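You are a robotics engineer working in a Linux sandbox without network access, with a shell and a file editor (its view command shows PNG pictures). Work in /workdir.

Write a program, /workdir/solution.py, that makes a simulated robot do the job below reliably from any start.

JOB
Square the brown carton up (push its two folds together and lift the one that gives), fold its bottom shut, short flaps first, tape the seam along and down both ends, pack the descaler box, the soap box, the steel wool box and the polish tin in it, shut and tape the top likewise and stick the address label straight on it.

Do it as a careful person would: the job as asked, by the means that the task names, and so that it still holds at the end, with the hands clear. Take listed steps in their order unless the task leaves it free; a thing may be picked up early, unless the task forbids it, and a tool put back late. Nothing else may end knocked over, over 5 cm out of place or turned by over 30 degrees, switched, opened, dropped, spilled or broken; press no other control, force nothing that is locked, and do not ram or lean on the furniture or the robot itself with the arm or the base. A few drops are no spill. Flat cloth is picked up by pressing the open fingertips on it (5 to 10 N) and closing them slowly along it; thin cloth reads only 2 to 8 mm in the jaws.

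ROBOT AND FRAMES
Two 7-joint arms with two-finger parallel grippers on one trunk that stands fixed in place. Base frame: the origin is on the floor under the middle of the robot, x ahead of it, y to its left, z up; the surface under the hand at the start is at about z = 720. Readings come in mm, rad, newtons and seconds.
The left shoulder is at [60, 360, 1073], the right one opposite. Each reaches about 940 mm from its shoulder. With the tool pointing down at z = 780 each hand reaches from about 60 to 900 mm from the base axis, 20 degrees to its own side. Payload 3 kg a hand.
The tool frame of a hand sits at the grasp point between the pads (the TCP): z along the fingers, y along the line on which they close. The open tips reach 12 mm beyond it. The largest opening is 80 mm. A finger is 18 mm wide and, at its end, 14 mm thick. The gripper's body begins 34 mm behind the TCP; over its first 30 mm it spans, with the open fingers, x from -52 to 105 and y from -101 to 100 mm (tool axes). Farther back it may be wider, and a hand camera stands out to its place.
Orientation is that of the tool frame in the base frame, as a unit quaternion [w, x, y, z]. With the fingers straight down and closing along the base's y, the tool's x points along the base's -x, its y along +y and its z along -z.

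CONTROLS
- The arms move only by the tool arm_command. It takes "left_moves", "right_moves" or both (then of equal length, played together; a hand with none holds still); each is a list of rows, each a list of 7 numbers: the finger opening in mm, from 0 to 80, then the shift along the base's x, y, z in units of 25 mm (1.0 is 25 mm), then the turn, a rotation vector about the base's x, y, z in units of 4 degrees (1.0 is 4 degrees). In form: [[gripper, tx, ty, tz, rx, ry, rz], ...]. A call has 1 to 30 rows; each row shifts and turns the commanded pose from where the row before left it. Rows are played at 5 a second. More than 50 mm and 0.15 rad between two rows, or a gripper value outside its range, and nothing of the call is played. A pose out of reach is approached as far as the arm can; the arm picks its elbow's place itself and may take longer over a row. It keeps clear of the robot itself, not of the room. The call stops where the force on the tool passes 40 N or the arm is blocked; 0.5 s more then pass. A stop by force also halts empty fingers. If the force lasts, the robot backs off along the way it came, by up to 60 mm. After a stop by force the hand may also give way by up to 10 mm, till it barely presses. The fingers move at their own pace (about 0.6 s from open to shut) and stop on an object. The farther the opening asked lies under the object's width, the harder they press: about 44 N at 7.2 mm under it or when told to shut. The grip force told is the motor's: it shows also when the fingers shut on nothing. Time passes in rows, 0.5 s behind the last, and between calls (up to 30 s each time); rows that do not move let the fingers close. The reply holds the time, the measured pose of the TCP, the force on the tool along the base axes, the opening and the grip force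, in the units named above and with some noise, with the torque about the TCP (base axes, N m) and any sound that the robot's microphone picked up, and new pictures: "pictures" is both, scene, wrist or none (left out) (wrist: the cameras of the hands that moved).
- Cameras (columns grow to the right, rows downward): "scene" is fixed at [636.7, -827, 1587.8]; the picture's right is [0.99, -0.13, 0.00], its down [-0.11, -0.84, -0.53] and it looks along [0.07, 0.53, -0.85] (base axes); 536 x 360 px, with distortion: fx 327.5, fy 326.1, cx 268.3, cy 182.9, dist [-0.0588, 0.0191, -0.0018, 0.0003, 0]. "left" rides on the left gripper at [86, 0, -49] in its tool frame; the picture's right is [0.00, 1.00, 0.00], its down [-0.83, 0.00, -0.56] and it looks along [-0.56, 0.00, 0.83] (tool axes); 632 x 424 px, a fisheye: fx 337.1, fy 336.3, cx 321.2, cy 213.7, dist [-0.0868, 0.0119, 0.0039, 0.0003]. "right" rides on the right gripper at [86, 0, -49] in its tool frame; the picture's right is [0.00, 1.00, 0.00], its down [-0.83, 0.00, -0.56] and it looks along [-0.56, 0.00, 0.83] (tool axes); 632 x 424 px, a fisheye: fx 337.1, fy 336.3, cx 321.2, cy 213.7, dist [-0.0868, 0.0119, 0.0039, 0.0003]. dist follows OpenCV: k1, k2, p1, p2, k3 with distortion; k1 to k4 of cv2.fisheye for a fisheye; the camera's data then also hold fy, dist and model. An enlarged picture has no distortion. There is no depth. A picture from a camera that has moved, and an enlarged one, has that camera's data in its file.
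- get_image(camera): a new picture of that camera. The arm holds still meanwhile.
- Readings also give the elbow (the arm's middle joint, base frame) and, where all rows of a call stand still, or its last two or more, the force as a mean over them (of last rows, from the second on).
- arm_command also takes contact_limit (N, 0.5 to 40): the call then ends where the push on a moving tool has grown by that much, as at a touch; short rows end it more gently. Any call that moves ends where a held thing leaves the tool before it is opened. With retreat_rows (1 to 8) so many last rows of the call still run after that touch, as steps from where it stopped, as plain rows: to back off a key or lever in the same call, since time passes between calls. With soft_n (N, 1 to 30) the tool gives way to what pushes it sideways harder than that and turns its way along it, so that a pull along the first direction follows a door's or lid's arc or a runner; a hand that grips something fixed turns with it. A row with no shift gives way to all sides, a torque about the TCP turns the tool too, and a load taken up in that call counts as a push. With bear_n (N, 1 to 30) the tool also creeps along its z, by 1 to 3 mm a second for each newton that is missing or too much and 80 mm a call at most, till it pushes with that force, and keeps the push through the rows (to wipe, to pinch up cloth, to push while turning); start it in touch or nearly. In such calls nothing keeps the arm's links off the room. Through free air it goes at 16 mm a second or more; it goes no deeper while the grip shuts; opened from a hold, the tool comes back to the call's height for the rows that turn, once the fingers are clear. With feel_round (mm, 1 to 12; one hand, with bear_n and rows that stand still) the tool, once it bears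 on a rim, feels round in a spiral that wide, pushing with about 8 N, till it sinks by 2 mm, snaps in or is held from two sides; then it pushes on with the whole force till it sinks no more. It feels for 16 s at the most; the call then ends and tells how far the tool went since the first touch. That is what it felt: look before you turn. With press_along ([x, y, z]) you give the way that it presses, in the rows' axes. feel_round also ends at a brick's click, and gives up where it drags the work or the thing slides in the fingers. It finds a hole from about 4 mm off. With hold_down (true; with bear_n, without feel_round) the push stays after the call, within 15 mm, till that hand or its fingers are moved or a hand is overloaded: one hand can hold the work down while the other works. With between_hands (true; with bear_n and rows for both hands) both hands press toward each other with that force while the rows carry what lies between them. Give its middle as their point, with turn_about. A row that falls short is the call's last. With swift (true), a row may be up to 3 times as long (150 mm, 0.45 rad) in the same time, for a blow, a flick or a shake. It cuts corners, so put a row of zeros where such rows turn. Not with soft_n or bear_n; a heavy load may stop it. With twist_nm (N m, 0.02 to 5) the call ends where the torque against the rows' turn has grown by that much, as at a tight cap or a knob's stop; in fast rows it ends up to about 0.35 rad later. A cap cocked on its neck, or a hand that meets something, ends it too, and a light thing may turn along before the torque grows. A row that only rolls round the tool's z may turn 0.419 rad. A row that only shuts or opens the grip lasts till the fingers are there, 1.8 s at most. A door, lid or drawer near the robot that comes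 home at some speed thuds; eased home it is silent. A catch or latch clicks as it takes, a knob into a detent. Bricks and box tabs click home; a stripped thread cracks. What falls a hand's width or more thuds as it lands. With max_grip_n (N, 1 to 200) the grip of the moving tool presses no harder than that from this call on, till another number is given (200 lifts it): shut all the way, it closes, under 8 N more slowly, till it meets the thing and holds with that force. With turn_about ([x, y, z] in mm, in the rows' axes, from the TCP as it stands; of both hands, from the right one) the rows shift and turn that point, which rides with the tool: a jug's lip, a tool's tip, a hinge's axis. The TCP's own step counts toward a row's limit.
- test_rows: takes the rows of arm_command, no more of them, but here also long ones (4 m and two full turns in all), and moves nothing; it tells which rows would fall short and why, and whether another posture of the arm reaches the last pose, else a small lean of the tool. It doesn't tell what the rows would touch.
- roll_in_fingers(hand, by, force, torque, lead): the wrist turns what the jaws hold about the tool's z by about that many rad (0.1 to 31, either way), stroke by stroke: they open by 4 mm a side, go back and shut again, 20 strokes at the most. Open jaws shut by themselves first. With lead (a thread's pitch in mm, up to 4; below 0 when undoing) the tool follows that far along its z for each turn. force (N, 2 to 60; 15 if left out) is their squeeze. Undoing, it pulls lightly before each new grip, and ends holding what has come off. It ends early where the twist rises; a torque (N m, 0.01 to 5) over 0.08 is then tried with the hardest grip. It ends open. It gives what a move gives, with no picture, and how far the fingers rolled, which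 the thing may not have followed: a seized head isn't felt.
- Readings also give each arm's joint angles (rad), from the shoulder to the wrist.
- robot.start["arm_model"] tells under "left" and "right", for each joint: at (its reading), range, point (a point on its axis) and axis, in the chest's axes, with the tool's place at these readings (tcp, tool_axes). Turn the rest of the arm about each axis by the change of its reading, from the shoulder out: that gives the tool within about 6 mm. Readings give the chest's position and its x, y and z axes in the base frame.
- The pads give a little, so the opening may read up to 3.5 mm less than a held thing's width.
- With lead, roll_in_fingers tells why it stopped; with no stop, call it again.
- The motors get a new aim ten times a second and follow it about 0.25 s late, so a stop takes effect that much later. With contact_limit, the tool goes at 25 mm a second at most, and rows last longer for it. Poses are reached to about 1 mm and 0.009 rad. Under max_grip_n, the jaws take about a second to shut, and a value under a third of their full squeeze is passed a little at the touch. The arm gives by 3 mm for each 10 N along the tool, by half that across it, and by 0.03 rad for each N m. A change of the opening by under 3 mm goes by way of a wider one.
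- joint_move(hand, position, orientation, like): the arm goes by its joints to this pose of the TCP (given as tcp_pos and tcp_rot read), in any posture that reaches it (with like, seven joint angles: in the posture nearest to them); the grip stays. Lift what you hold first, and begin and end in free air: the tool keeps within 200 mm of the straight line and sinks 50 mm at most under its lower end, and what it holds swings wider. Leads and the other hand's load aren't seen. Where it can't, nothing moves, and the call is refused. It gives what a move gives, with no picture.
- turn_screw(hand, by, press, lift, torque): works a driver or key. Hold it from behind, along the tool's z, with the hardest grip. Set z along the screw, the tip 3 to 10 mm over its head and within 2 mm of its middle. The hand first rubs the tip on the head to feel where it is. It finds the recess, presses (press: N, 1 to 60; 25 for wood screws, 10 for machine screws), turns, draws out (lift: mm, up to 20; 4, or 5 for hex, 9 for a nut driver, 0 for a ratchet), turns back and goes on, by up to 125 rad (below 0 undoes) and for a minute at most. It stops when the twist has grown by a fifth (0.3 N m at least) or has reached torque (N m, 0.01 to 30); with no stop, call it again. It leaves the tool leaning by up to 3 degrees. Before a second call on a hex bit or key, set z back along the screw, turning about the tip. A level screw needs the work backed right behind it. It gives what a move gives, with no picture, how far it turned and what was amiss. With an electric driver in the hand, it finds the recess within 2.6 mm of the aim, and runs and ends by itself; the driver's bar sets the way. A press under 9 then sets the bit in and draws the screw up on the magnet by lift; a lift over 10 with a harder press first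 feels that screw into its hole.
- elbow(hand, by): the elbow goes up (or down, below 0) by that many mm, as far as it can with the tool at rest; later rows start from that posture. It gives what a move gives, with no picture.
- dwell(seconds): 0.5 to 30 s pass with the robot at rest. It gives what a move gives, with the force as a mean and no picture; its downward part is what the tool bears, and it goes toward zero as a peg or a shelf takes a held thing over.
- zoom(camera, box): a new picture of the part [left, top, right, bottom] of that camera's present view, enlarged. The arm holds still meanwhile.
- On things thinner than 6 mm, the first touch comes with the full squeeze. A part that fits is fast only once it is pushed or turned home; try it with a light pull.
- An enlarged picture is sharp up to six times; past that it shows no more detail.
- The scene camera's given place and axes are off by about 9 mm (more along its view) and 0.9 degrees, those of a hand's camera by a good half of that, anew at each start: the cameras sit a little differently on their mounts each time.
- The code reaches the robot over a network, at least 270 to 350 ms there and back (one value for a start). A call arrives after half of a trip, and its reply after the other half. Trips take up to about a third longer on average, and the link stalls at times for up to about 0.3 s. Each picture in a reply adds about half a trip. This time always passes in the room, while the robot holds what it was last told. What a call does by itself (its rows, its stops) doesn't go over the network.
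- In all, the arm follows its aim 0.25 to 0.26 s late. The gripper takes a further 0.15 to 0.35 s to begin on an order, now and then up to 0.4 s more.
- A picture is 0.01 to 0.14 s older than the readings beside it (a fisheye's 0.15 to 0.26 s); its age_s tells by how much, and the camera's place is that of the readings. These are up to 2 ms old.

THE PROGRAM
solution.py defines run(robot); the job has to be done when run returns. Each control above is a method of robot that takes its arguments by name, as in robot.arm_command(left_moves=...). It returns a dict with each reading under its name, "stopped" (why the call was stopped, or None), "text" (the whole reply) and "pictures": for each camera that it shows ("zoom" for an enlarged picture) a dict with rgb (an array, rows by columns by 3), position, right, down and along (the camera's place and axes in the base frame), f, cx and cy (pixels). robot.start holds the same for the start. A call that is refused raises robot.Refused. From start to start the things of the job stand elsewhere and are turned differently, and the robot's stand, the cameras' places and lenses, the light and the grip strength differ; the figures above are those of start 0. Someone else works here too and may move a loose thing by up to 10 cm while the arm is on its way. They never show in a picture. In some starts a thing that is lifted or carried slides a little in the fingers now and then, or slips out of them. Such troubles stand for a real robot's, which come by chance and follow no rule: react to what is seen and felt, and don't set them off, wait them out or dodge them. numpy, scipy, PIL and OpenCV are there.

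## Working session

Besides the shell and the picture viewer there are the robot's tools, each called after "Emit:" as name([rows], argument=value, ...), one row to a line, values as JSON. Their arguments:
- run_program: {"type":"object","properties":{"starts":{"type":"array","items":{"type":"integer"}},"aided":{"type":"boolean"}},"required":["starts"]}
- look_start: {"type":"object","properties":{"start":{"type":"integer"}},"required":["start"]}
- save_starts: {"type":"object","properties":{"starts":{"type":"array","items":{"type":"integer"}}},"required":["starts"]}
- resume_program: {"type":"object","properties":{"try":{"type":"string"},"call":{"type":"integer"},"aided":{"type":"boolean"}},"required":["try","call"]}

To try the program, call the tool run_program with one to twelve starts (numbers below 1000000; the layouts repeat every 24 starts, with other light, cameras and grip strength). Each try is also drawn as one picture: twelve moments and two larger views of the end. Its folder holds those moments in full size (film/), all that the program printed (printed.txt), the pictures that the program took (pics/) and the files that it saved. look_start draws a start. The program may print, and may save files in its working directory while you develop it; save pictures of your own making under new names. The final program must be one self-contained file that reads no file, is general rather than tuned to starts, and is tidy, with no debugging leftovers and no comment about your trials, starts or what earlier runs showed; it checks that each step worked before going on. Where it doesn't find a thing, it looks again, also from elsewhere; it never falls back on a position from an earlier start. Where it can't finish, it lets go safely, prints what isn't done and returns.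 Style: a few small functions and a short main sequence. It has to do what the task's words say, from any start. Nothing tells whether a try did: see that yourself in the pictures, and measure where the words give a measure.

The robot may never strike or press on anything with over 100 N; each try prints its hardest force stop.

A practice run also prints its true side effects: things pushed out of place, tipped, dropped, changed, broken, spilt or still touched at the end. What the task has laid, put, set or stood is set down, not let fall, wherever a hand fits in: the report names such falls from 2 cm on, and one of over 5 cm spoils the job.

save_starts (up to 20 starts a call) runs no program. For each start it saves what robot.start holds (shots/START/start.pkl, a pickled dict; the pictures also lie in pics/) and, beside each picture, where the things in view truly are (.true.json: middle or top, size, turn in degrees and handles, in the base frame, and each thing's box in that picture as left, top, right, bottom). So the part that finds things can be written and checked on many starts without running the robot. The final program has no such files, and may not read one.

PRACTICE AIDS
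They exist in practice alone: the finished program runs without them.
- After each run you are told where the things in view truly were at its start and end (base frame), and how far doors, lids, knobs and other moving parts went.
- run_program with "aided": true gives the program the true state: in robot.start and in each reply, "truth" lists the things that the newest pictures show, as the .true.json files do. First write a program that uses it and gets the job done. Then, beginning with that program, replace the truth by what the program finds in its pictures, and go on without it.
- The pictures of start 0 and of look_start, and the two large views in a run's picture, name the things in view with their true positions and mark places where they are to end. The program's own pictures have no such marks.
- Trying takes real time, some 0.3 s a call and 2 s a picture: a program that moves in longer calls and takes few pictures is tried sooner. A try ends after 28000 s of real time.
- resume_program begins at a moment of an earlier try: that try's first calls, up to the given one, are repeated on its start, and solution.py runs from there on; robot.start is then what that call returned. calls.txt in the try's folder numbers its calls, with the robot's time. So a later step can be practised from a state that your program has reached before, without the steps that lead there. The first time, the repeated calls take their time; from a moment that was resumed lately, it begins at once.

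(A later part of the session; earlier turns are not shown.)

```bash
cd /workdir && cat src/e_square.py src/f_flaps.py
```

```text
# ---------------------------------------------------------------- looking round

def overhead(x, y, z=1100, heading=0, tilt=15):
    """A pose from which the camera looks down past the fingers."""
    return vec(x, y, z), rot(Z, heading) @ rot(Y, tilt) @ DOWN


def seek(hand, what, lines, guess, reach, turn, least, poses):
    """Looks for a thing from one pose after another, and farther afield each time, till it shows clearly."""
    for pose in poses:
        view = hand.look(*pose)
        for more in (0, 1):
            found = fit([view], lines, guess, reach + 100 * more, turn + 30 * more)
            if found.score >= least:
                return found
    raise Failed(f'{what} was not found')


def calibrate_cameras(left, right):
    """Takes pictures of the table from several sides to learn how the hands' cameras sit."""
    stops = [(overhead(640, 60), overhead(640, -350)), (overhead(600, 200, 1030, 0, 0), overhead(620, -600)),
             (overhead(700, 130, 1050, -90, 0), overhead(700, -420, 1050, 90, 0)),
             (overhead(660, 60, 1000, 0, 0), overhead(640, -420, 1000, 0, 0)),
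             (overhead(680, 100, 1050, 90, 0), overhead(700, -330, 1050, -90, 0))]
    play({hand: [(np.maximum(hand.aim[0], (-np.inf, -np.inf, 1020)), None, 80)] for hand in (left, right)})
    pictures = []
    for at_left, at_right in stops:
        play({left: [(*at_left, 80)], right: [(*at_right, 80)]}, tail=2, pictures='wrist')
        pictures.append(left.readings['pictures'])
    for hand in (left, right):
        hand.mount = calibrate([taken[hand.name] for taken in pictures])


def find_gun(right, guess=Place(725, -690, 8), reach=110, turn=30):
    poses = [overhead(620 + dx, guess.origin[1] + 60 + dy, 1080) for dx, dy in ((0, 0), (-50, -60), (40, 60))]
    return seek(right, 'the tape gun', TAPE_GUN, guess, reach, turn, 0.5, poses)


def find_goods(hand, names, ys):
    """Where the goods with these names stand, between two values of y."""
    views, found = [], {}
    for x, y in ((600, 0), (560, -80), (640, -40)):
        views.append(hand.look(*overhead(x, y, 1040)))
        for name in set(names) - set(found):
            good = find_good(views, name, (520, 850), ys)
            if good and good.score > 0.4:
                found[name] = good
        if len(found) == len(names):
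            return found
    raise Failed(f'the {min(set(names) - set(found))} was not found')


class Room:
    """What stands round the carton."""

    def __init__(self, left, right):
        poses = [overhead(640, 60), overhead(600, 160)]
        basket = seek(left, 'the basket', BASKET, Place(800, 280, 0), 110, 6, 0.4, poses)
        self.basket_edge = min(basket(x, -144, 0)[1] for x in (-249, 249))
        self.goods = find_goods(left, GOODS, (-330, self.basket_edge - 5))
        middle = np.mean([good.origin for good in self.goods.values()], 0)
        self.board = seek(left, 'the board', BOARD, Place(*middle[:2], 0), 40, 90, 0.4, poses)
        self.board_edge = min(self.board(x, y, 0)[1] for x in (-110, 110) for y in (-85, 85))
        park(left)
        self.gun = find_gun(right)


def park(left):
    left.move(vec(480, 260, 1080), DOWN)


# ---------------------------------------------------------------- squaring the carton up

def find_flat(right, guess, reach, turn, rise=2):
    poses = [overhead(620 + dx, guess.origin[1] - 85 + dy) for dx, dy in ((0, 0), (40, -70), (-40, 70))]
    return seek(right, 'the flat carton', flat_carton(rise), guess, reach, turn, 0.35, poses)


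def draw_near(right, room):
    """Slides the flat carton to the table's edge, between the board and the tape gun."""
    least, most = room.gun(34, 8, 0)[1] + 369, room.board_edge - 145
    spare = min(10, (most - least) / 2)
    goal = Place(608, np.clip(-250, least + spare, most - spare), 0)
    carton = find_flat(right, Place(710, -290, 0), 120, 32)
    for _ in range(6):
        if carton.near(goal, 5, 2):
            return carton
        right.move(carton(0, -85, 70), carton.axes @ DOWN, 80)
        right.shift(-38 * Z)
        right.move(bear_n=8, tail=6)
        target = goal(0, -85, right.aim[0][2] - TABLE)
        right.move(target + 0.08 * (target - right.aim[0]), DOWN, step=12, bear_n=8)
        right.shift(60 * Z)
        carton = find_flat(right, goal, 40, 12)
    raise Failed('the flat carton does not slide to the edge')


def push_folds(left, right, carton):
    """Pushes the two folds together and lifts the right one as it gives."""
    lean = np.interp(carton.origin[1], (-380, -320), (15, 0))
    inward = carton.axes[:, 1]
    for height in (140, 25):
        play({left: [(carton(0, 139, height), carton.axes @ rot(Y, -lean) @ CAMERA_LEFT, 0)],
              right: [(carton(0, -314, height), carton.axes @ CAMERA_LEFT, 0)]})
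    for hand, clearance in ((left, 2), (right, 4.5)):
        hand.touch(-20 * Z)
        hand.shift(clearance * Z)
    left.shift(-20 * inward)
    right.touch(30 * inward, 10)
    for _ in range(5):
        force = -right.read('contact_force') @ inward
        if force > 33:
            break
        more = inward * min((35 - force) / 2.3, 7)
        play({left: [(left.aim[0] - more, None, 0)], right: [(right.aim[0] + more, None, 0)]}, step=2, tail=3)
    start = right.aim[0]

    def fold(angle, slack):
        return start + inward * (170 * (1 - cos(angle)) - slack) + Z * 170 * (sin(angle) - 0.035), None, 0
    right.follow([fold(a, 0) for a in np.arange(2.5, 8, 0.5)], tail=2)
    right.follow([fold(a, np.interp(a, (8, 12, 40), (0, 14, 20))) for a in np.r_[9:14, 14:49:2]], tail=3)
    right.wait(8)
    right.follow([fold(a, np.interp(a, (20, 48), (36, 20))) for a in range(46, 15, -3)])
    play({hand: [(hand.aim[0] + inward * 9 * hand.side, None, 0), (vec(*hand.aim[0][:2], 950), None, 0)]
          for hand in (left, right)})
    park(left)


def open_up(left, right, room):
    """Gives the carton, with the angle at which its short walls stay, once it has begun to open."""
    carton = draw_near(right, room)
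    push_folds(left, right, carton)
    view = right.look(*overhead(620, carton.origin[1] - 110))
    guess = Place(*carton(0, -25, 0)[:2], carton.yaw)
    found = {rise: fit([view], flat_carton(rise), guess, 30, 6) for rise in range(2, 33, 5)}
    rise = max(found, key=lambda angle: found[angle].score)
    return rise > 10 and found[rise].score > 0.35 and (found[rise], rise)


def roll_square(right, carton, rise):
    """Pinches a short flap and turns its wall well past upright, so that the carton stays square."""
    def pinch(angle, shift=(0, 0), depth=17, gap=0):
        outward = rot(X, -angle) @ -Y
        return carton(*(vec(depth - 137 + shift[0], shift[1] - 121, 2.5) + 50 * outward)), carton.axes @ tool(X, outward), gap

    position, axes, _ = pinch(rise, depth=-18)
    right.move(vec(560, position[1] - 60, 1000), DOWN, 16)
    right.jump(position + 150 * Z, axes, [-1.85, 0.7, 1.05, 2.91, 2.36, 1.22, 0.77])
    right.move(position, axes, tail=2)
    right.move(*pinch(rise, gap=16), step=12)
    if not 1.5 < right.grip() < 5:
        raise Failed('the flap was not caught')
    right.follow([pinch(a, (0, np.interp(a, (20, 90), (0, -50)))) for a in np.linspace(rise, 133, 26)])
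    right.wait(16)
    right.follow([pinch(a, (0, -50)) for a in np.linspace(133, 89, 10)])
    right.move(*pinch(89, (45, -80)), step=15)
    right.move(gap=25, tail=2)
    right.follow([(right.aim[0] + offset, None, 25) for offset in (vec(-45, 0, 0), vec(-60, 0, 60))])
    return Place(*carton(45, -80, 0)[:2], carton.yaw)


def stand_up(right, carton, goal):
    """Takes the lying carton by its upper long flap and stands it on its top flaps."""
    fingers = rot(Z, 30) @ carton.axes[:, 0]
    grasp, axes = carton(-123, 0, 175), tool(fingers, np.cross(Z, fingers))
    right.jump(grasp - 60 * fingers, axes, [-0.6, 0.3, 0.1, 2.7, 2.1, 1.5, -1.5])
    right.move(gap=40, tail=1)
    right.move(grasp, axes, step=15)
    if not 1.5 < right.grip() < 5:
        raise Failed('the flap was not caught')
    start, end = grasp + vec(10, 0, 50), goal(8, 85, 1003 - BOTTOM_UP)
    right.follow([(start + (end - start) * t + Z * 60 * sin(180 * t), rot(Z, 90 * t) @ rot(Y, 90 * t) @ rot(Z, -carton.yaw * t) @ axes, 0)
                  for t in np.linspace(0, 1, 22)], tail=2)
    right.touch(-40 * Z)
    right.move(gap=30, tail=2)
    right.shift(120 * Z)


# ---------------------------------------------------------------- the flaps

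def find_open(right, guess, angles, reach=25, turn=8):
    """The standing carton and the angles of its flaps, given roughly how they stand."""
    for dx, dy in ((0, 0), (-40, -40), (30, 30)):
        view = right.look(*overhead(*guess(dx, dy, 240), guess.yaw - 90, 20))
        for more in (0, 1):
            box, found = fit([view], open_carton(angles), guess, reach + 100 * more, turn + 25 * more), dict(angles)
            for flap in (FAR, NEAR):
                tried = np.arange(-15, 115, 1.5)
                pose = np.array([[*box.origin[:2], box.yaw, box.origin[2]]])
                found[flap] = tried[np.argmax([match([view], flap_lines(flap, a), pose, count=80)[0] for a in tried])]
            box = fit([view], open_carton(found), box, 5, 2)
            if box.score > 0.3:
                return box, found
    raise Failed('the carton was not found')


def arc(radius, angle):
    return vec(radius * sin(angle), radius * cos(angle))


def fold_short(right, box, flap, start):
    """Draws a short flap in by its edge with the shut fingers; it springs back half of the way."""
    def tip(inward, height):
        return box(flap[0] * (121.5 - inward), -26.5, height + 12), box.axes @ CAMERA_LEFT, 0

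    def edge(angle):
        inward, height = arc(85, angle) if angle <= 90 else arc(71, angle) + vec(14, 0)
        return tip(inward, height + np.interp(angle - start, (10, 35, 80), (-2.5, 0, 1.75)))
    right.move(*tip(*arc(85, start) + vec(0, 14)))
    right.touch(-18 * Z)
    right.follow([edge(a) for a in np.linspace(start, 108, 21)], tail=2, brushing=True)
    right.follow([edge(a) for a in np.linspace(100, 45, 7)] + [(edge(45)[0] + 25 * Z, None, 0)], brushing=True)


def crease_short(right, box, flap):
    """Squeezes a short flap against the inside of its wall, after which it stays level."""
    def inner(inward, height, gap=80):
        return box(flap[0] * (121.5 - inward + gap / 2), -26.5, height + 12), box.axes @ CAMERA_LEFT, gap

    def face(angle):
        return inner(*(arc(76, angle) - vec(14, 0) if angle <= 90 else arc(62, angle)) + vec(0, 1.75))
    right.move(*inner(45, 85), tail=2)
    right.follow([face(a) for a in np.linspace(50, 133, 12)], tail=1, brushing=True)
    right.follow([inner(45, -40.5, gap) for gap in (72, 64, 56, 50)], tail=2, brushing=True)
    right.follow([inner(gap - 1.75, -40.5, gap) for gap in (46, 40, 34, 28, 22)], tail=1, brushing=True)
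    right.wait(5)
    right.follow([inner(gap - 1.75, -40.5, gap) for gap in (27, 34, 40, 47)] + [inner(45, -40.5, gap) for gap in (58, 69, 80)],
                 tail=1, brushing=True)
    right.follow([face(a) for a in np.linspace(133, 80, 6)] + [inner(60, 100)], brushing=True)


def level_short(right, box, angles, flap, least=88):
    """Works on a short flap till it stays folded in by the least angle."""
    for _ in range(5):
        if angles[flap] >= least:
            return box, angles
        if angles[flap] < 35:
            fold_short(right, box, flap, angles[flap])
        else:
            crease_short(right, box, flap)
        box, angles = find_open(right, box, {**angles, flap: 57 if angles[flap] < 35 else 94})
    raise Failed('a short flap does not stay down')


def on_long(box, hand, x, angle, off=0):
    """The pose in which a hand's shut fingers lie on the outside of the long flap on its side."""
    radius, tilt = (78, 50) if hand.side > 0 else (72, 45)
    inward = -hand.side * Y
    fingers, camera = inward * sin(tilt) - Z * cos(tilt), hand.side * (inward * cos(tilt) + Z * sin(tilt))
    up, out = inward * sin(angle) + Z * cos(angle), Z * sin(angle) - inward * cos(angle)
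    corner = 9 if angle + tilt < 90 else -9
    point = vec(x, 0, 3.5) - 86.5 * inward + (radius - 9 + corner) * up + (1.75 + off) * out
    return box(*(point - 12 * fingers - corner * hand.side * camera)), box.axes @ tool(fingers, camera), 0


def left_beside(left, box, x):
    position, axes, _ = on_long(box, left, x, 0, 60)
    left.move(gap=0)
    left.jump(position + vec(0, 100, 120), axes, [0.48, 0.75, 0.32, 1.46, 1.08, 0.57, 1.4])


def right_beside(right, box, x):
    position, axes, _ = on_long(box, right, x, 0, 60)
    right.move(box(x, -170, 200), box.axes @ DOWN, 0)
    right.follow([(position + 70 * Z, axes, 0), (position, axes, 0)])


def fold_long(box, places):
    """Folds long flaps down; places tells for each hand where along the seam it does so."""
    play({hand: [on_long(box, hand, x, 0, off) for off in (60, 25)] for hand, x in places.items()})
    play({hand: [on_long(box, hand, x, a) for a in range(-10, 91, 5)] for hand, x in places.items()}, tail=2, brushing=True)


def press_at(left, box, x, y):
    """Moves the left hand's fingers to another spot on the shut flaps."""
    position = box(x, y, 21)
    left.shift(22 * Z, tail=1)
    left.move(vec(*position[:2], left.aim[0][2]), step=20)
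    left.touch(-25 * Z)
    left.bear(16, tail=6)


def take_over(left, right, box):
    """Leaves both long flaps to the left hand, which presses on the seam."""
    right.bear(14, tail=6)
    press_at(left, box, -30, 3)
    right.follow([(right.aim[0] + offset, None, 0) for offset in (vec(0, -10, 30), vec(0, -130, 110))])


def shut_bottom(left, right, box):
    box, angles = find_open(right, box, dict.fromkeys((FAR, NEAR, LEFT_FLAP, RIGHT_FLAP), 0))
    for flap in (FAR, NEAR):
        box, angles = level_short(right, box, angles, flap)
    right_beside(right, box, 15)
    left_beside(left, box, -15)
    fold_long(box, {left: -15, right: 15})
    take_over(left, right, box)
    return box


def shut_top(left, right, box):
    """The goods keep the far flap from being creased, so the right hand holds it till a long flap lies on it."""
    box, angles = find_open(right, box, {FAR: 0, NEAR: 8, LEFT_FLAP: 0, RIGHT_FLAP: 0})
    box, angles = level_short(right, box, angles, NEAR)
    box, angles = level_short(right, box, angles, FAR, 35)
    left_beside(left, box, -45)
    axes = box.axes @ rot(X, 20) @ CAMERA_LEFT
    path = [box(135.5 - 58 * sin(a), -13, 58 * cos(a) + 4.75) - 12 * axes[:, 2] for a in range(45, 96, 7)]
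    right.follow([(position, axes, 0) for position in [path[0] + 60 * Z] + path], tail=2, brushing=True)
    fold_long(box, {left: -45})
    left.bear(12, tail=6)
    right.follow([(right.aim[0] + offset, None, 0) for offset in (vec(0, -12, 40), vec(30, -42, 140))])
    right_beside(right, box, 40)
    fold_long(box, {right: 40})
    take_over(left, right, box)
    return box
```

```bash
cd /workdir && cat src/g_tape.py src/y_main.py dev/z_dev.py dev/mock.py; cat dev/mock_more.py 2>/dev/null
```

```text
# ---------------------------------------------------------------- the tape

GUN_GRIP, ROLLER = vec(-52, -17, 31), vec(141.5, -50.5, 29)


def take_gun(right, room):
    room.gun = find_gun(right, room.gun, 20, 10)
    right.move(room.gun(*GUN_GRIP) + 50 * Z, room.gun.axes @ DOWN, 56)
    if not right.touch(-50 * Z, 6) and 19 < right.grip() < 25:
        right.shift(200 * Z)
        return True
    right.move(gap=60, tail=2)
    right.shift(100 * Z)
    return False


def return_gun(right, room):
    right.move(room.gun(*GUN_GRIP) + 150 * Z, room.gun.axes @ DOWN)
    right.shift(-120 * Z, tail=1)
    right.touch(-40 * Z)
    right.move(gap=56, tail=3)
    right.shift(200 * Z)


def with_roller(box, x, z, slope):
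    """The hand's pose with the gun's roller at a point in the plane of the seam and its handle at a slope."""
    axes = box.axes @ rot(Y, slope) @ rot(X, 90)
    return box(x, 0, z) + axes @ (GUN_GRIP - ROLLER), axes @ DOWN, 0


def roller(right, box):
    position, axes = right.pose()
    return box.local(position - axes @ DOWN.T @ (GUN_GRIP - ROLLER))


def tape_far_end(right, box):
    """Sets the tape on the far wall and rolls it up and over the edge."""
    along = box.axes[:, 0]
    position, axes, _ = with_roller(box, 170, 50, 50)
    right.move(position + vec(-60, -180, 0), axes)
    right.follow([with_roller(box, *at) for at in ((170, 50, 50), (165, 0, 65), (150, -55, 85))], tail=2)
    right.touch(-25 * along)
    right.bear(5, -along, tail=3)
    right.bear(5, -along, Z * (-2 - roller(right, box)[2]), step=6)
    radius = roller(right, box)[0] - 121.25
    right.follow([with_roller(box, 121 + radius * cos(a), 3 + 14 * sin(a), 85 - a / 6) for a in range(15, 91, 15)]
                 + [with_roller(box, 108, 17, 68)], tail=2)
    right.bear(8, tail=4)


def tape_near_end(right, box):
    """Rolls the tape over the near edge and down the wall, and cuts it."""
    along = box.axes[:, 0]
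    x, _, z = roller(right, box)
    right.follow([with_roller(box, x, z, slope) for slope in range(64, 39, -4)], tail=1)
    right.bear(6, tail=6)
    z = roller(right, box)[2]
    right.follow([with_roller(box, -121 - 13 * sin(a), z - 14 + 13 * cos(a), 40 - a / 6) for a in range(0, 91, 15)]
                 + [with_roller(box, -134, z - 22, 25)], tail=2)
    right.bear(5, along, tail=6)
    right.bear(5, along, Z * (-58 - roller(right, box)[2]), step=6)
    x = roller(right, box)[0]
    right.follow([with_roller(box, x, -58, slope) for slope in range(28, 53, 3)], tail=2)
    position, axes, _ = with_roller(box, -100, 80, 50)
    right.follow([with_roller(box, x - 30, -50, 55), with_roller(box, -170, 60, 50), (position - 150 * Y, axes, 0)], tail=1)
    right.aim = right.pose()


def tape_seam(left, right, room, box):
    """Tapes the seam that the left hand holds; that hand then holds the carton at its left edge."""
    attempt('the tape gun was not caught', take_gun, right, room)
    tape_far_end(right, box)
    press_at(left, box, -30, 76)
    right.bear(8, offset=box.axes[:, 0] * (-109 - roller(right, box)[0]), step=8)
    tape_near_end(right, box)
    return_gun(right, room)


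def let_go(left):
    left.follow([(left.aim[0] + offset, None, 0) for offset in (vec(0, 0, 30), vec(0, 200, 180))])
    left.jump(vec(520, 200, 1080), DOWN, [0.44, 0.44, 0.07, 1.6, 0, 1.1, 0.5])


def turn_over(left, right, box, goal):
    """Pinches a top flap from the near end and rolls the carton over onto its taped bottom."""
    axes, grasp = box.axes @ tool(X, Z), box(-107, -86.5, 744 - BOTTOM_UP)
    along = box.axes[:, 0]
    right.move(vec(620, -680, 1000), DOWN, 16)
    right.jump(vec(560, -680, 950), axes, [-1.8, 1.0, 0.9, 2.7, 2.3, 1.16, -0.63])
    right.follow([(p, axes, 16) for p in (vec(460, -600, 850), grasp + vec(-60, -20, 26), grasp - 40 * along)], tail=2)
    right.move(grasp, step=6, tail=1)
    if not 1.5 < right.grip() < 5:
        raise Failed('the flap was not caught')
    let_go(left)
    start, end = grasp + 30 * Z, goal(-113, 86.5, 907 - UPRIGHT)
    right.follow([(start + (end - start) * t + Z * 40 * sin(180 * t), rot(Z, -box.yaw * t) @ rot(along, 180 * t) @ axes, 0)
                  for t in np.linspace(0, 1, 29)], tail=2)
    right.touch(-40 * Z)
    right.move(gap=16, tail=3)
    right.shift(-50 * X, step=8)
    start = right.aim[0]
    right.follow([(start + vec(0, -175, 15) * t, rot(X, 180 - 180 * t) @ tool(X, Z), 16) for t in np.linspace(0, 1, 7)]
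                 + [(vec(465, -620, 900), None, 16), (vec(560, -680, 950), None, 16)])
    right.jump(vec(600, -680, 1050), DOWN, [-0.6, 0.2, 0, 1.7, 0, 1.1, -0.5])


def job(left, right):
    calibrate_cameras(left, right)
    room = Room(left, right)
    carton, rise = attempt('the carton does not open', open_up, left, right, room)
    carton = roll_square(right, carton, rise)
    box = Place(632, min(-310, room.board_edge - 110), 0, BOTTOM_UP)
    stand_up(right, carton, box)
    box = shut_bottom(left, right, box)
    tape_seam(left, right, room, box)
    goal = Place(635, min(-315, min(good.origin[1] for good in room.goods.values()) - 200), 0, UPRIGHT)
    turn_over(left, right, box, goal)
    find_open(right, goal, {FAR: 0, NEAR: 8, LEFT_FLAP: 0, RIGHT_FLAP: 0})


def run(robot):
    left, right = Hand(robot, LEFT), Hand(robot, RIGHT)
    try:
        job(left, right)
    except (Failed, robot.Refused) as trouble:
        print('Not done:', trouble)


# ======== development only
import pickle, sys, time, traceback
np.set_printoptions(precision=1, suppress=True, linewidth=220)
LOG = open('log.txt', 'w', buffering=1)
def log(*a): print(*a, file=LOG)
class Spy:
    def __init__(s, robot):
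        s.r, s.start, s.Refused, s.n, s.truth, s.fresh, s.looks = robot, robot.start, robot.Refused, 0, {}, {}, []
        s.aided = 'truth' in robot.start
    def __getattr__(s, name):
        def call(**k):
            st = [f for f in traceback.extract_stack() if f.filename.endswith('solution.py')]
            where = [f for f in st if f.name not in ('call', 'play', 'follow', 'move', 'shift', 'run', 'job', 'touch', 'bear', 'grip', 'jump', 'wait', 'look', 'rise', '<lambda>', 'attempt', 'spied', 'seek', 'scene')]
            tag = '/'.join(f.name for f in where[-2:]) + (':%d' % where[-1].lineno if where else '')
            try: r = getattr(s.r, name)(**k)
            except Exception as e: log('REFUSED', tag, name, e); raise
            s.n += 1
            if r.get('pictures') and 'truth' in r: s.fresh = {t['name']: t for t in r['truth']}; s.truth.update(s.fresh)
            hs = [h for h in (LEFT, RIGHT) if h + '_moves' in k or k.get('hand') == h]
            ex = [t for t in r['text'].split('\n') if t and not t.startswith(('clock', 'left_', 'right_', 'chest', 'stopped')) and 'so far' not in t and 'allow a turn' not in t and 'picture' not in t.lower()]
            o = ' '.join(f"{h[0]}{np.round(r[h+'_tcp_pos']).astype(int).tolist()} F{np.round(r[h+'_contact_force']).astype(int).tolist()} M{np.round(r[h+'_moment'],1).tolist()} g{r[h+'_opening']}" + (f" q{np.round(r[h+'_joint angles'],1).tolist()}" if name == 'joint_move' or ex else '') for h in hs).replace(', ', ',')
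            stop = r.get('stopped') and ('touch' if 'as was asked' in r['stopped'] else 'STOP ' + r['stopped'][11:100])
            if name != 'get_image' or 'heard' in r['text']: log(s.n, '%.0fs' % r.get('clock', 0), tag, 'J' if name == 'joint_move' else 'B' if 'bear_n' in k else '', o, stop or '', 'TXT %s' % [e[:170] for e in ex] if ex else '')
            s.last = r
            return r
        return call
    def scene(s):
        if not s.aided: return {}
        T = dict(s.fresh); s.get_image(camera='scene'); T.update(s.fresh); return T
def brief(T):
    c = T.get('brown carton')
    o = {n[13:].replace(' flap', '').replace('bottom', 'B').replace('top', 'T').replace(' ', ''): round(t['now']) for n, t in T.items() if 'now' in t and 'carton' in n and abs(t['now']) > 2 and ('wall' not in n or 'back' in n)}
    return f"{c and (c['centre'], c['yaw'], c['tilt'])} {o}"
def true_box(T, z):
    c = T['brown carton']; skew = T.get('brown carton back wall', {'now': 92})['now'] - 90
    up = z < 850
    p = vec(*c['centre']) + rot(Z, c['yaw']) @ vec(1.5 * skew, -86.5 if up else 86.5, 0)
    return Place(p[0], p[1], c['yaw'], z, 1)
def show(p): return f'({p.origin[0]:.1f},{p.origin[1]:.1f}/{p.yaw:.1f} s{p.score:.2f})'
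def diff(p, q, per=360): return f'ERR({p.origin[0]-q.origin[0]:.1f},{p.origin[1]-q.origin[1]:.1f}/{wrap(p.yaw-q.yaw,per):.1f})'
_look = Hand.look
def look(self, *a):
    v = _look(self, *a); S.view = (S.n, self.name, self.mount); return v
Hand.look = look
def spy(name, after):
    f = globals()[name]
    def spied(*a, **k):
        t0 = time.process_time()
        try: r = f(*a, **k)
        except Failed as e:
            if name not in OVERRIDE: raise
            log('   MISS', name, e); r = None
        view = getattr(S, 'view', None); T = S.scene(); S.looks.append((name, view, T, [x for x in a if isinstance(x, (dict, str))], [(*x.origin, x.yaw) for x in a if isinstance(x, Place)])); pickle.dump(S.looks, open('looks.pkl', 'wb'))
        try: r2 = after(r, T, *a)
        except KeyError as e: log('   no truth', name, e); r2 = None
        return r2 if name in OVERRIDE and r2 is not None else r
    globals()[name] = spied
def _flat(r, T, *a):
    log('   flat', show(r)); c = T['brown carton']; log('      ', diff(r, Place(*c['centre'][:2], c['yaw'] + 90)))
def _gun(r, T, *a):
    log('   gun', show(r)); c = T['tape gun']; log('      ', diff(r, Place(*c['centre'][:2], c['yaw'])), c['tilt'])
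def _opened(r, T, *a): log('   opened', r and (show(r[0]), r[1]), brief(T))
def _state(r, T, *a): log('   state', show(r) if isinstance(r, Place) else '', brief(T), [(n, T[n]['centre'], T[n].get('yaw'), T[n].get('tilt')) for n in ('tape gun',) if n in T])
def _open(r, T, right, guess, angles, *a):
    log('   box', r and (show(r[0]), [float(v) for v in r[1].values()]), brief(T))
    t = true_box(T, guess.origin[2]); up = guess.origin[2] < 850; k = 'top' if up else 'bottom'
    A = {fl: T.get(f'brown carton {n} {k} flap', {'now': angles[fl]})['now'] for fl, n in ((FAR, 'right'), (NEAR, 'left'))}
    if r: log('      ', diff(r[0], t), [round(r[1][f] - A[f]) for f in A])
    return t, {**angles, **A}
OVERRIDE = {'find_open'}
for n, f in (('find_flat', _flat), ('find_gun', _gun), ('open_up', _opened), ('roll_square', _state), ('stand_up', _state), ('find_open', _open), ('take_over', _state), ('tape_far_end', _state), ('tape_near_end', _state), ('return_gun', _state), ('turn_over', _state)): spy(n, f)
_run = run
def run(robot):
    global S
    S = Spy(robot)
    if not S.aided: OVERRIDE.clear()
    try: _run(S)
    except Exception: log(traceback.format_exc()); print(traceback.format_exc()[-100:])
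    try: log('END', S.n, brief(S.scene()))
    except Exception: pass
"""smoke test: python3 dev/mock.py [start] -> runs solution.py against a fake robot"""
import sys,os,pickle,numpy as np,glob,json
from scipy.spatial.transform import Rotation as R
s=int(sys.argv[1]) if len(sys.argv)>1 else 9
os.makedirs('/tmp/mock',exist_ok=True); os.chdir('/tmp/mock')
G={'__name__':'sol'}; exec(compile(open('/workdir/solution.py').read(),'solution.py','exec'),G)
S=pickle.load(open(f'/workdir/runs/054_start{s}/survey.pkl','rb')); T={t['name']:t for r in S for t in r['truth']}
class Robot:
    class Refused(Exception): pass
    def __init__(s): s.start=dict(S[0]); s.st={k:v for k,v in S[0].items() if k!='pictures'}; s.st['clock']=0; s.trace=[]
    def reply(s,**k): return {**s.st,'stopped':None,'text':'heard: rip, rip, rip, rip, snap' if s.bear else '','pictures':S[1]['pictures'],**k}
    bear=False
    def arm_command(s,left_moves=None,right_moves=None,**k):
        json.dumps([left_moves,right_moves,k]); s.bear='bear_n' in k
        for h,M in (('left',left_moves),('right',right_moves)):
            if M is None: continue
            assert 1<=len(M)<=30
            for r in M:
                assert 0<=r[0]<=80 and np.linalg.norm(r[1:4])*25<=50 and np.radians(np.linalg.norm(r[4:])*4)<=.15,r
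                s.st[h+'_tcp_pos']=(np.array(s.st[h+'_tcp_pos'])+25*np.array(r[1:4])).tolist()
                s.st[h+'_tcp_rot']=np.roll((R.from_rotvec(np.radians(4*np.array(r[4:])))*R.from_quat(np.roll(s.st[h+'_tcp_rot'],-1))).as_quat(),1).tolist()
                s.st[h+'_opening']=r[0]; s.trace.append((h,s.st[h+'_tcp_pos'],s.st[h+'_tcp_rot'],None))
            if M[-1][0]==0:
                f=sys._getframe(); names=[]
                while f: names.append((f.f_code.co_name,f.f_locals)); f=f.f_back
                n=[a for a,_ in names]; loc={k:v for _,d in names[::-1] for k,v in d.items()}
                s.st[h+'_opening']=22 if {'take_gun','tape_seam'}&set(n) else G['GOODS'][loc['name']][0][1] if {'pick','pack','relay'}&set(n) and 'name' in loc else .4 if any('label' in a for a in n) else 3
        s.st['clock']+=len(left_moves or right_moves)/5+.8
        return s.reply()
    def joint_move(s,hand,position,orientation,like=None):
        json.dumps([position,orientation,like]); s.st[hand+'_tcp_pos']=position; s.st[hand+'_tcp_rot']=orientation; s.st['clock']+=4; s.trace.append((hand,position,orientation,like)); return s.reply()
    def dwell(s,seconds): s.st['clock']+=seconds; return s.reply()
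    def get_image(s,camera): return {'pictures':{camera:S[0]['pictures'][camera]},'text':'x','truth':S[0]['truth']}
Place=G['Place']
def P(n,dy=0,z=720): return Place(*T[n]['centre'][:2],T[n]['yaw']+dy,z,.9)
def fit(views,lines,guess,reach,turn):
    if lines is G['BASKET']: return P('wash basket',90)
    if lines is G['BOARD']: return P('grey board',90)
    if lines is G['TAPE_GUN'] and 'tape gun' in T and reach>50: return P('tape gun')
    sc=.9
    if len(lines)==14: sc=.8+.001*(abs(lines[0][0][2]-5.5)<1)+(.1 if 50<lines[2][1][2]<60 else 0)
    return Place(*guess.origin[:2],guess.yaw,guess.origin[2],sc)
G['fit']=fit; G['calibrate']=lambda p:np.zeros(6); G['find_good']=lambda v,n,xs,ys:P(n,0,726)
_fo=G['find_open']
def fo(right,guess,angles,*a,**k):
    try: _fo(right,guess,angles,*a,**k)
    except G['Failed']: pass
    return guess,angles
G['find_open']=fo
exec(open('/workdir/dev/mock_more.py').read())
r=Robot(); G['run'](r); print('clock',r.st['clock']); pickle.dump(r.trace,open('trace.pkl','wb'))
os.system('tail -n 4 log.txt | cut -c1-200')
```

```bash
cd /workdir; cat dev/pack2.py dev/label.py
```

```text
def gd(b,*c):
    T=C(b,*c)
    for n in ('descaler box','soap box','steel wool box','polish tin'):
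        if n in T:
            t=T[n]; p=b.B.R.T@(A(t['centre'])-b.B.c)
            if abs(p[1])<100: print('     ',n,p,t.get('yaw'),t.get('tilt'))
def run(robot):
    b=Bot(robot); h=Rr; b.grip[L]=0; b.grip[h]=16
    RA=frame(-Z,x=-Y); RB=frame(-Z,x=Y)
    b.move(L,(450,300,1050),DOWN)
    def box():
        T=C(b,h); c=T['brown carton']; Rz=rot(Z,c['yaw']); b.B=Box(A(c['centre'])+Rz@A(3.3,-86.5,0),c['yaw'],818); print('box',b.B.c,c['yaw']); gd(b,h); return b.B
    G={'D':(735,70,50,45,0),'S':(625,70,32,54,0),'W':(735,-22,42,50,0),'T':(625,-22,31,54,0)}
    def pick(k,R,off,tip):
        x,y,hh,w,yaw=G[k]; z=R[:,2]; p=A(x,y,726+hh/2)+unit(R[:,0]*A(1,1,0))*off-z*(tip-hh/2+12)
        b.move(h,A(*(p-60*z)[:2],1000),R,w+18); b.move(h,p-z*60); b.move(h,p,contact_limit=5); b.show('at '+k,[h],1); b.move(h,g=0,tail=6,max_grip_n=25); b.show('grip',[h]); b.by(h,-20*z+Z*20,tail=2)
        t=C(b,h)[{'D':'descaler box','S':'soap box','W':'steel wool box','T':'polish tin'}[k]]; print('  inhand',b.R(h).T@(A(t['centre'])-b.pos(h)),t.get('tilt'),'want',(-off,0,tip-hh/2+12)); b.by(h,(0,0,230),tail=3); b.show('lift',[h])
    def put(B,k,R,way):
        w=G[k][3]; P=[B(*p)-12*R[:,2] for p in way]
        b.move(h,A(*P[0][:2],max(P[0][2],1000)),R); b.follow({h:[(p,R,0) for p in P]},step=15); b.show('low',[h],1)
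        b.by(h,(0,0,-14),contact_limit=3); b.show('touch',[h]); print('tips',B.R.T@(b.pos(h)+12*R[:,2]-B.c))
        b.move(h,g=w+8,tail=3); return P
    def out(B,R,P):
        b.follow({h:[(p,R,None) for p in P[::-1]]},step=15); b.move(h,B(0,0,270),B.R@RA)
    B=box()
    pick('W',DOWN,7,24); R=B.R@rot(Y,-6)@RA; P=put(B,'W',R,[(12,26.5,120),(12,26.5,20),(20,26.5,-91+24+6)])
    R=B.R@rot(Y,10)@RA; T=lambda x,z,R,g:(B(x,26.5,z)-12*R[:,2],R,g)
    b.follow({h:[T(14,-35,B.R@RA,58),T(0,-35,B.R@RA,0),T(-22,-35,R,0)]},tail=2); b.move(h,*T(-22,-64,R,0),contact_limit=3); b.show('beside',[h])
    b.follow({h:[T(12,-64,B.R@RA,0)]},step=5); b.show('pushed',[h]); b.follow({h:[T(12,-64,B.R@RA,g) for g in range(10,71,10)]},tail=3); b.show('opened',[h])
    b.follow({h:[T(6,-60,B.R@RA,60),T(6,120,B.R@RA,60)]},step=20); b.move(h,B(0,0,270),B.R@RA)
    B=box(); RP=rot(X,-10)@RB; pick('T',rot(Z,60)@RP,0,15); R=B.R@RP; out(B,R,put(B,'T',R,[(5,-41,120),(5,-41,-94.5+15+8)]))
    B=box(); pick('S',rot(X,17)@DOWN,11,16); R=B.R@RA; out(B,R,put(B,'S',R,[(5,26.5,120),(5,26.5,0),(0,26.5,-94.5+16+8)]))
    B=box(); pick('D',rot(X,17)@DOWN,6,30); R=B.R@RA; out(B,R,put(B,'D',R,[(5,26.5,120),(5,26.5,20),(2,26.5,-94.5+32+30+8)]))
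    box(); ang(b)
def lab(b,tag,*c):
    t=C(b,*c).get('address label'); b.show(tag,[Rr]); print('     ',t and (b.B.R.T@(A(t['centre'])-b.B.c),t['yaw'],t['tilt'],t['foot_top_z']))
def RL(th): t=np.radians(th); return frame(A(np.cos(t),0,-np.sin(t)),x=-Y)
def run(robot):
    b=Bot(robot); h=Rr; b.grip[L]=0; b.grip[h]=0; d=0
    b.B=B=Box((642,-332.5),-2,825)
    Rg=rot(Z,10); p0=A(737,-662,751)+Rg@GRIP; R0=Rg@DOWN
    b.move(h,p0+A(0,0,30),R0); b.by(h,(0,0,-40),contact_limit=4); b.move(h,g=50,tail=3); b.by(h,(0,0,200))
    b.by(L,(0,0,30)); b.by(L,(0,150,200))
    b.jmove(L,(640,300,1050),DOWN,like=[0.436,0.442,0.07,1.602,-0.033,1.098,0.513])
    R=RL(40); tip=A(841,25,802); p=tip-12*R[:,2]
    b.move(h,(650,-350,1050),DOWN); b.jmove(h,(700,-200,1000),R,like=[0.3,0.88,-0.02,1.4,-1.42,0.36,0.18])
    b.move(h,p+A(-60,0,80),R,40)
    b.move(h,p+A(-40,0,0),R,40)
    b.move(h,p,R,step=10,tail=1)
    b.move(h,g=0,tail=5); lab(b,'pinch',Rr)
    b.by(h,(-10,0,15),step=5); b.by(h,(-20,0,40),step=8); b.by(h,(-40,0,70),step=15); lab(b,'up',Rr)
    T=lambda x,z,th,g=0:(B(x,42,z)-12*(B.R@RL(th))[:,2],B.R@RL(th),g)
    b.move(h,*T(0,150,50)); b.move(h,*T(-5,110,50))
    p,R=b.look(L,B(0,42,20),A(0,-1,-.35),230,x=Z,go=False); b.jmove(L,p+A(0,60,100),R); b.move(L,p,R); lab(b,'over',L,Rr)
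    for x,z,th in ((-5,85,50),(-20,65,52),(-33,45,55),(-40,25,55),(-43,10,55)):
        b.move(h,*T(x,z,th),step=6,tail=1); lab(b,f'z{z}',L)
    b.follow({h:[T(-43+g/2*.82*0,10+g/2*.57,55,g) for g in (4,8,12)]},tail=3); lab(b,'open',L)
    for x in (-53,-63,-80): b.move(h,*T(x,13,55,12),step=3,tail=1); lab(b,f'x{x}',L)
```

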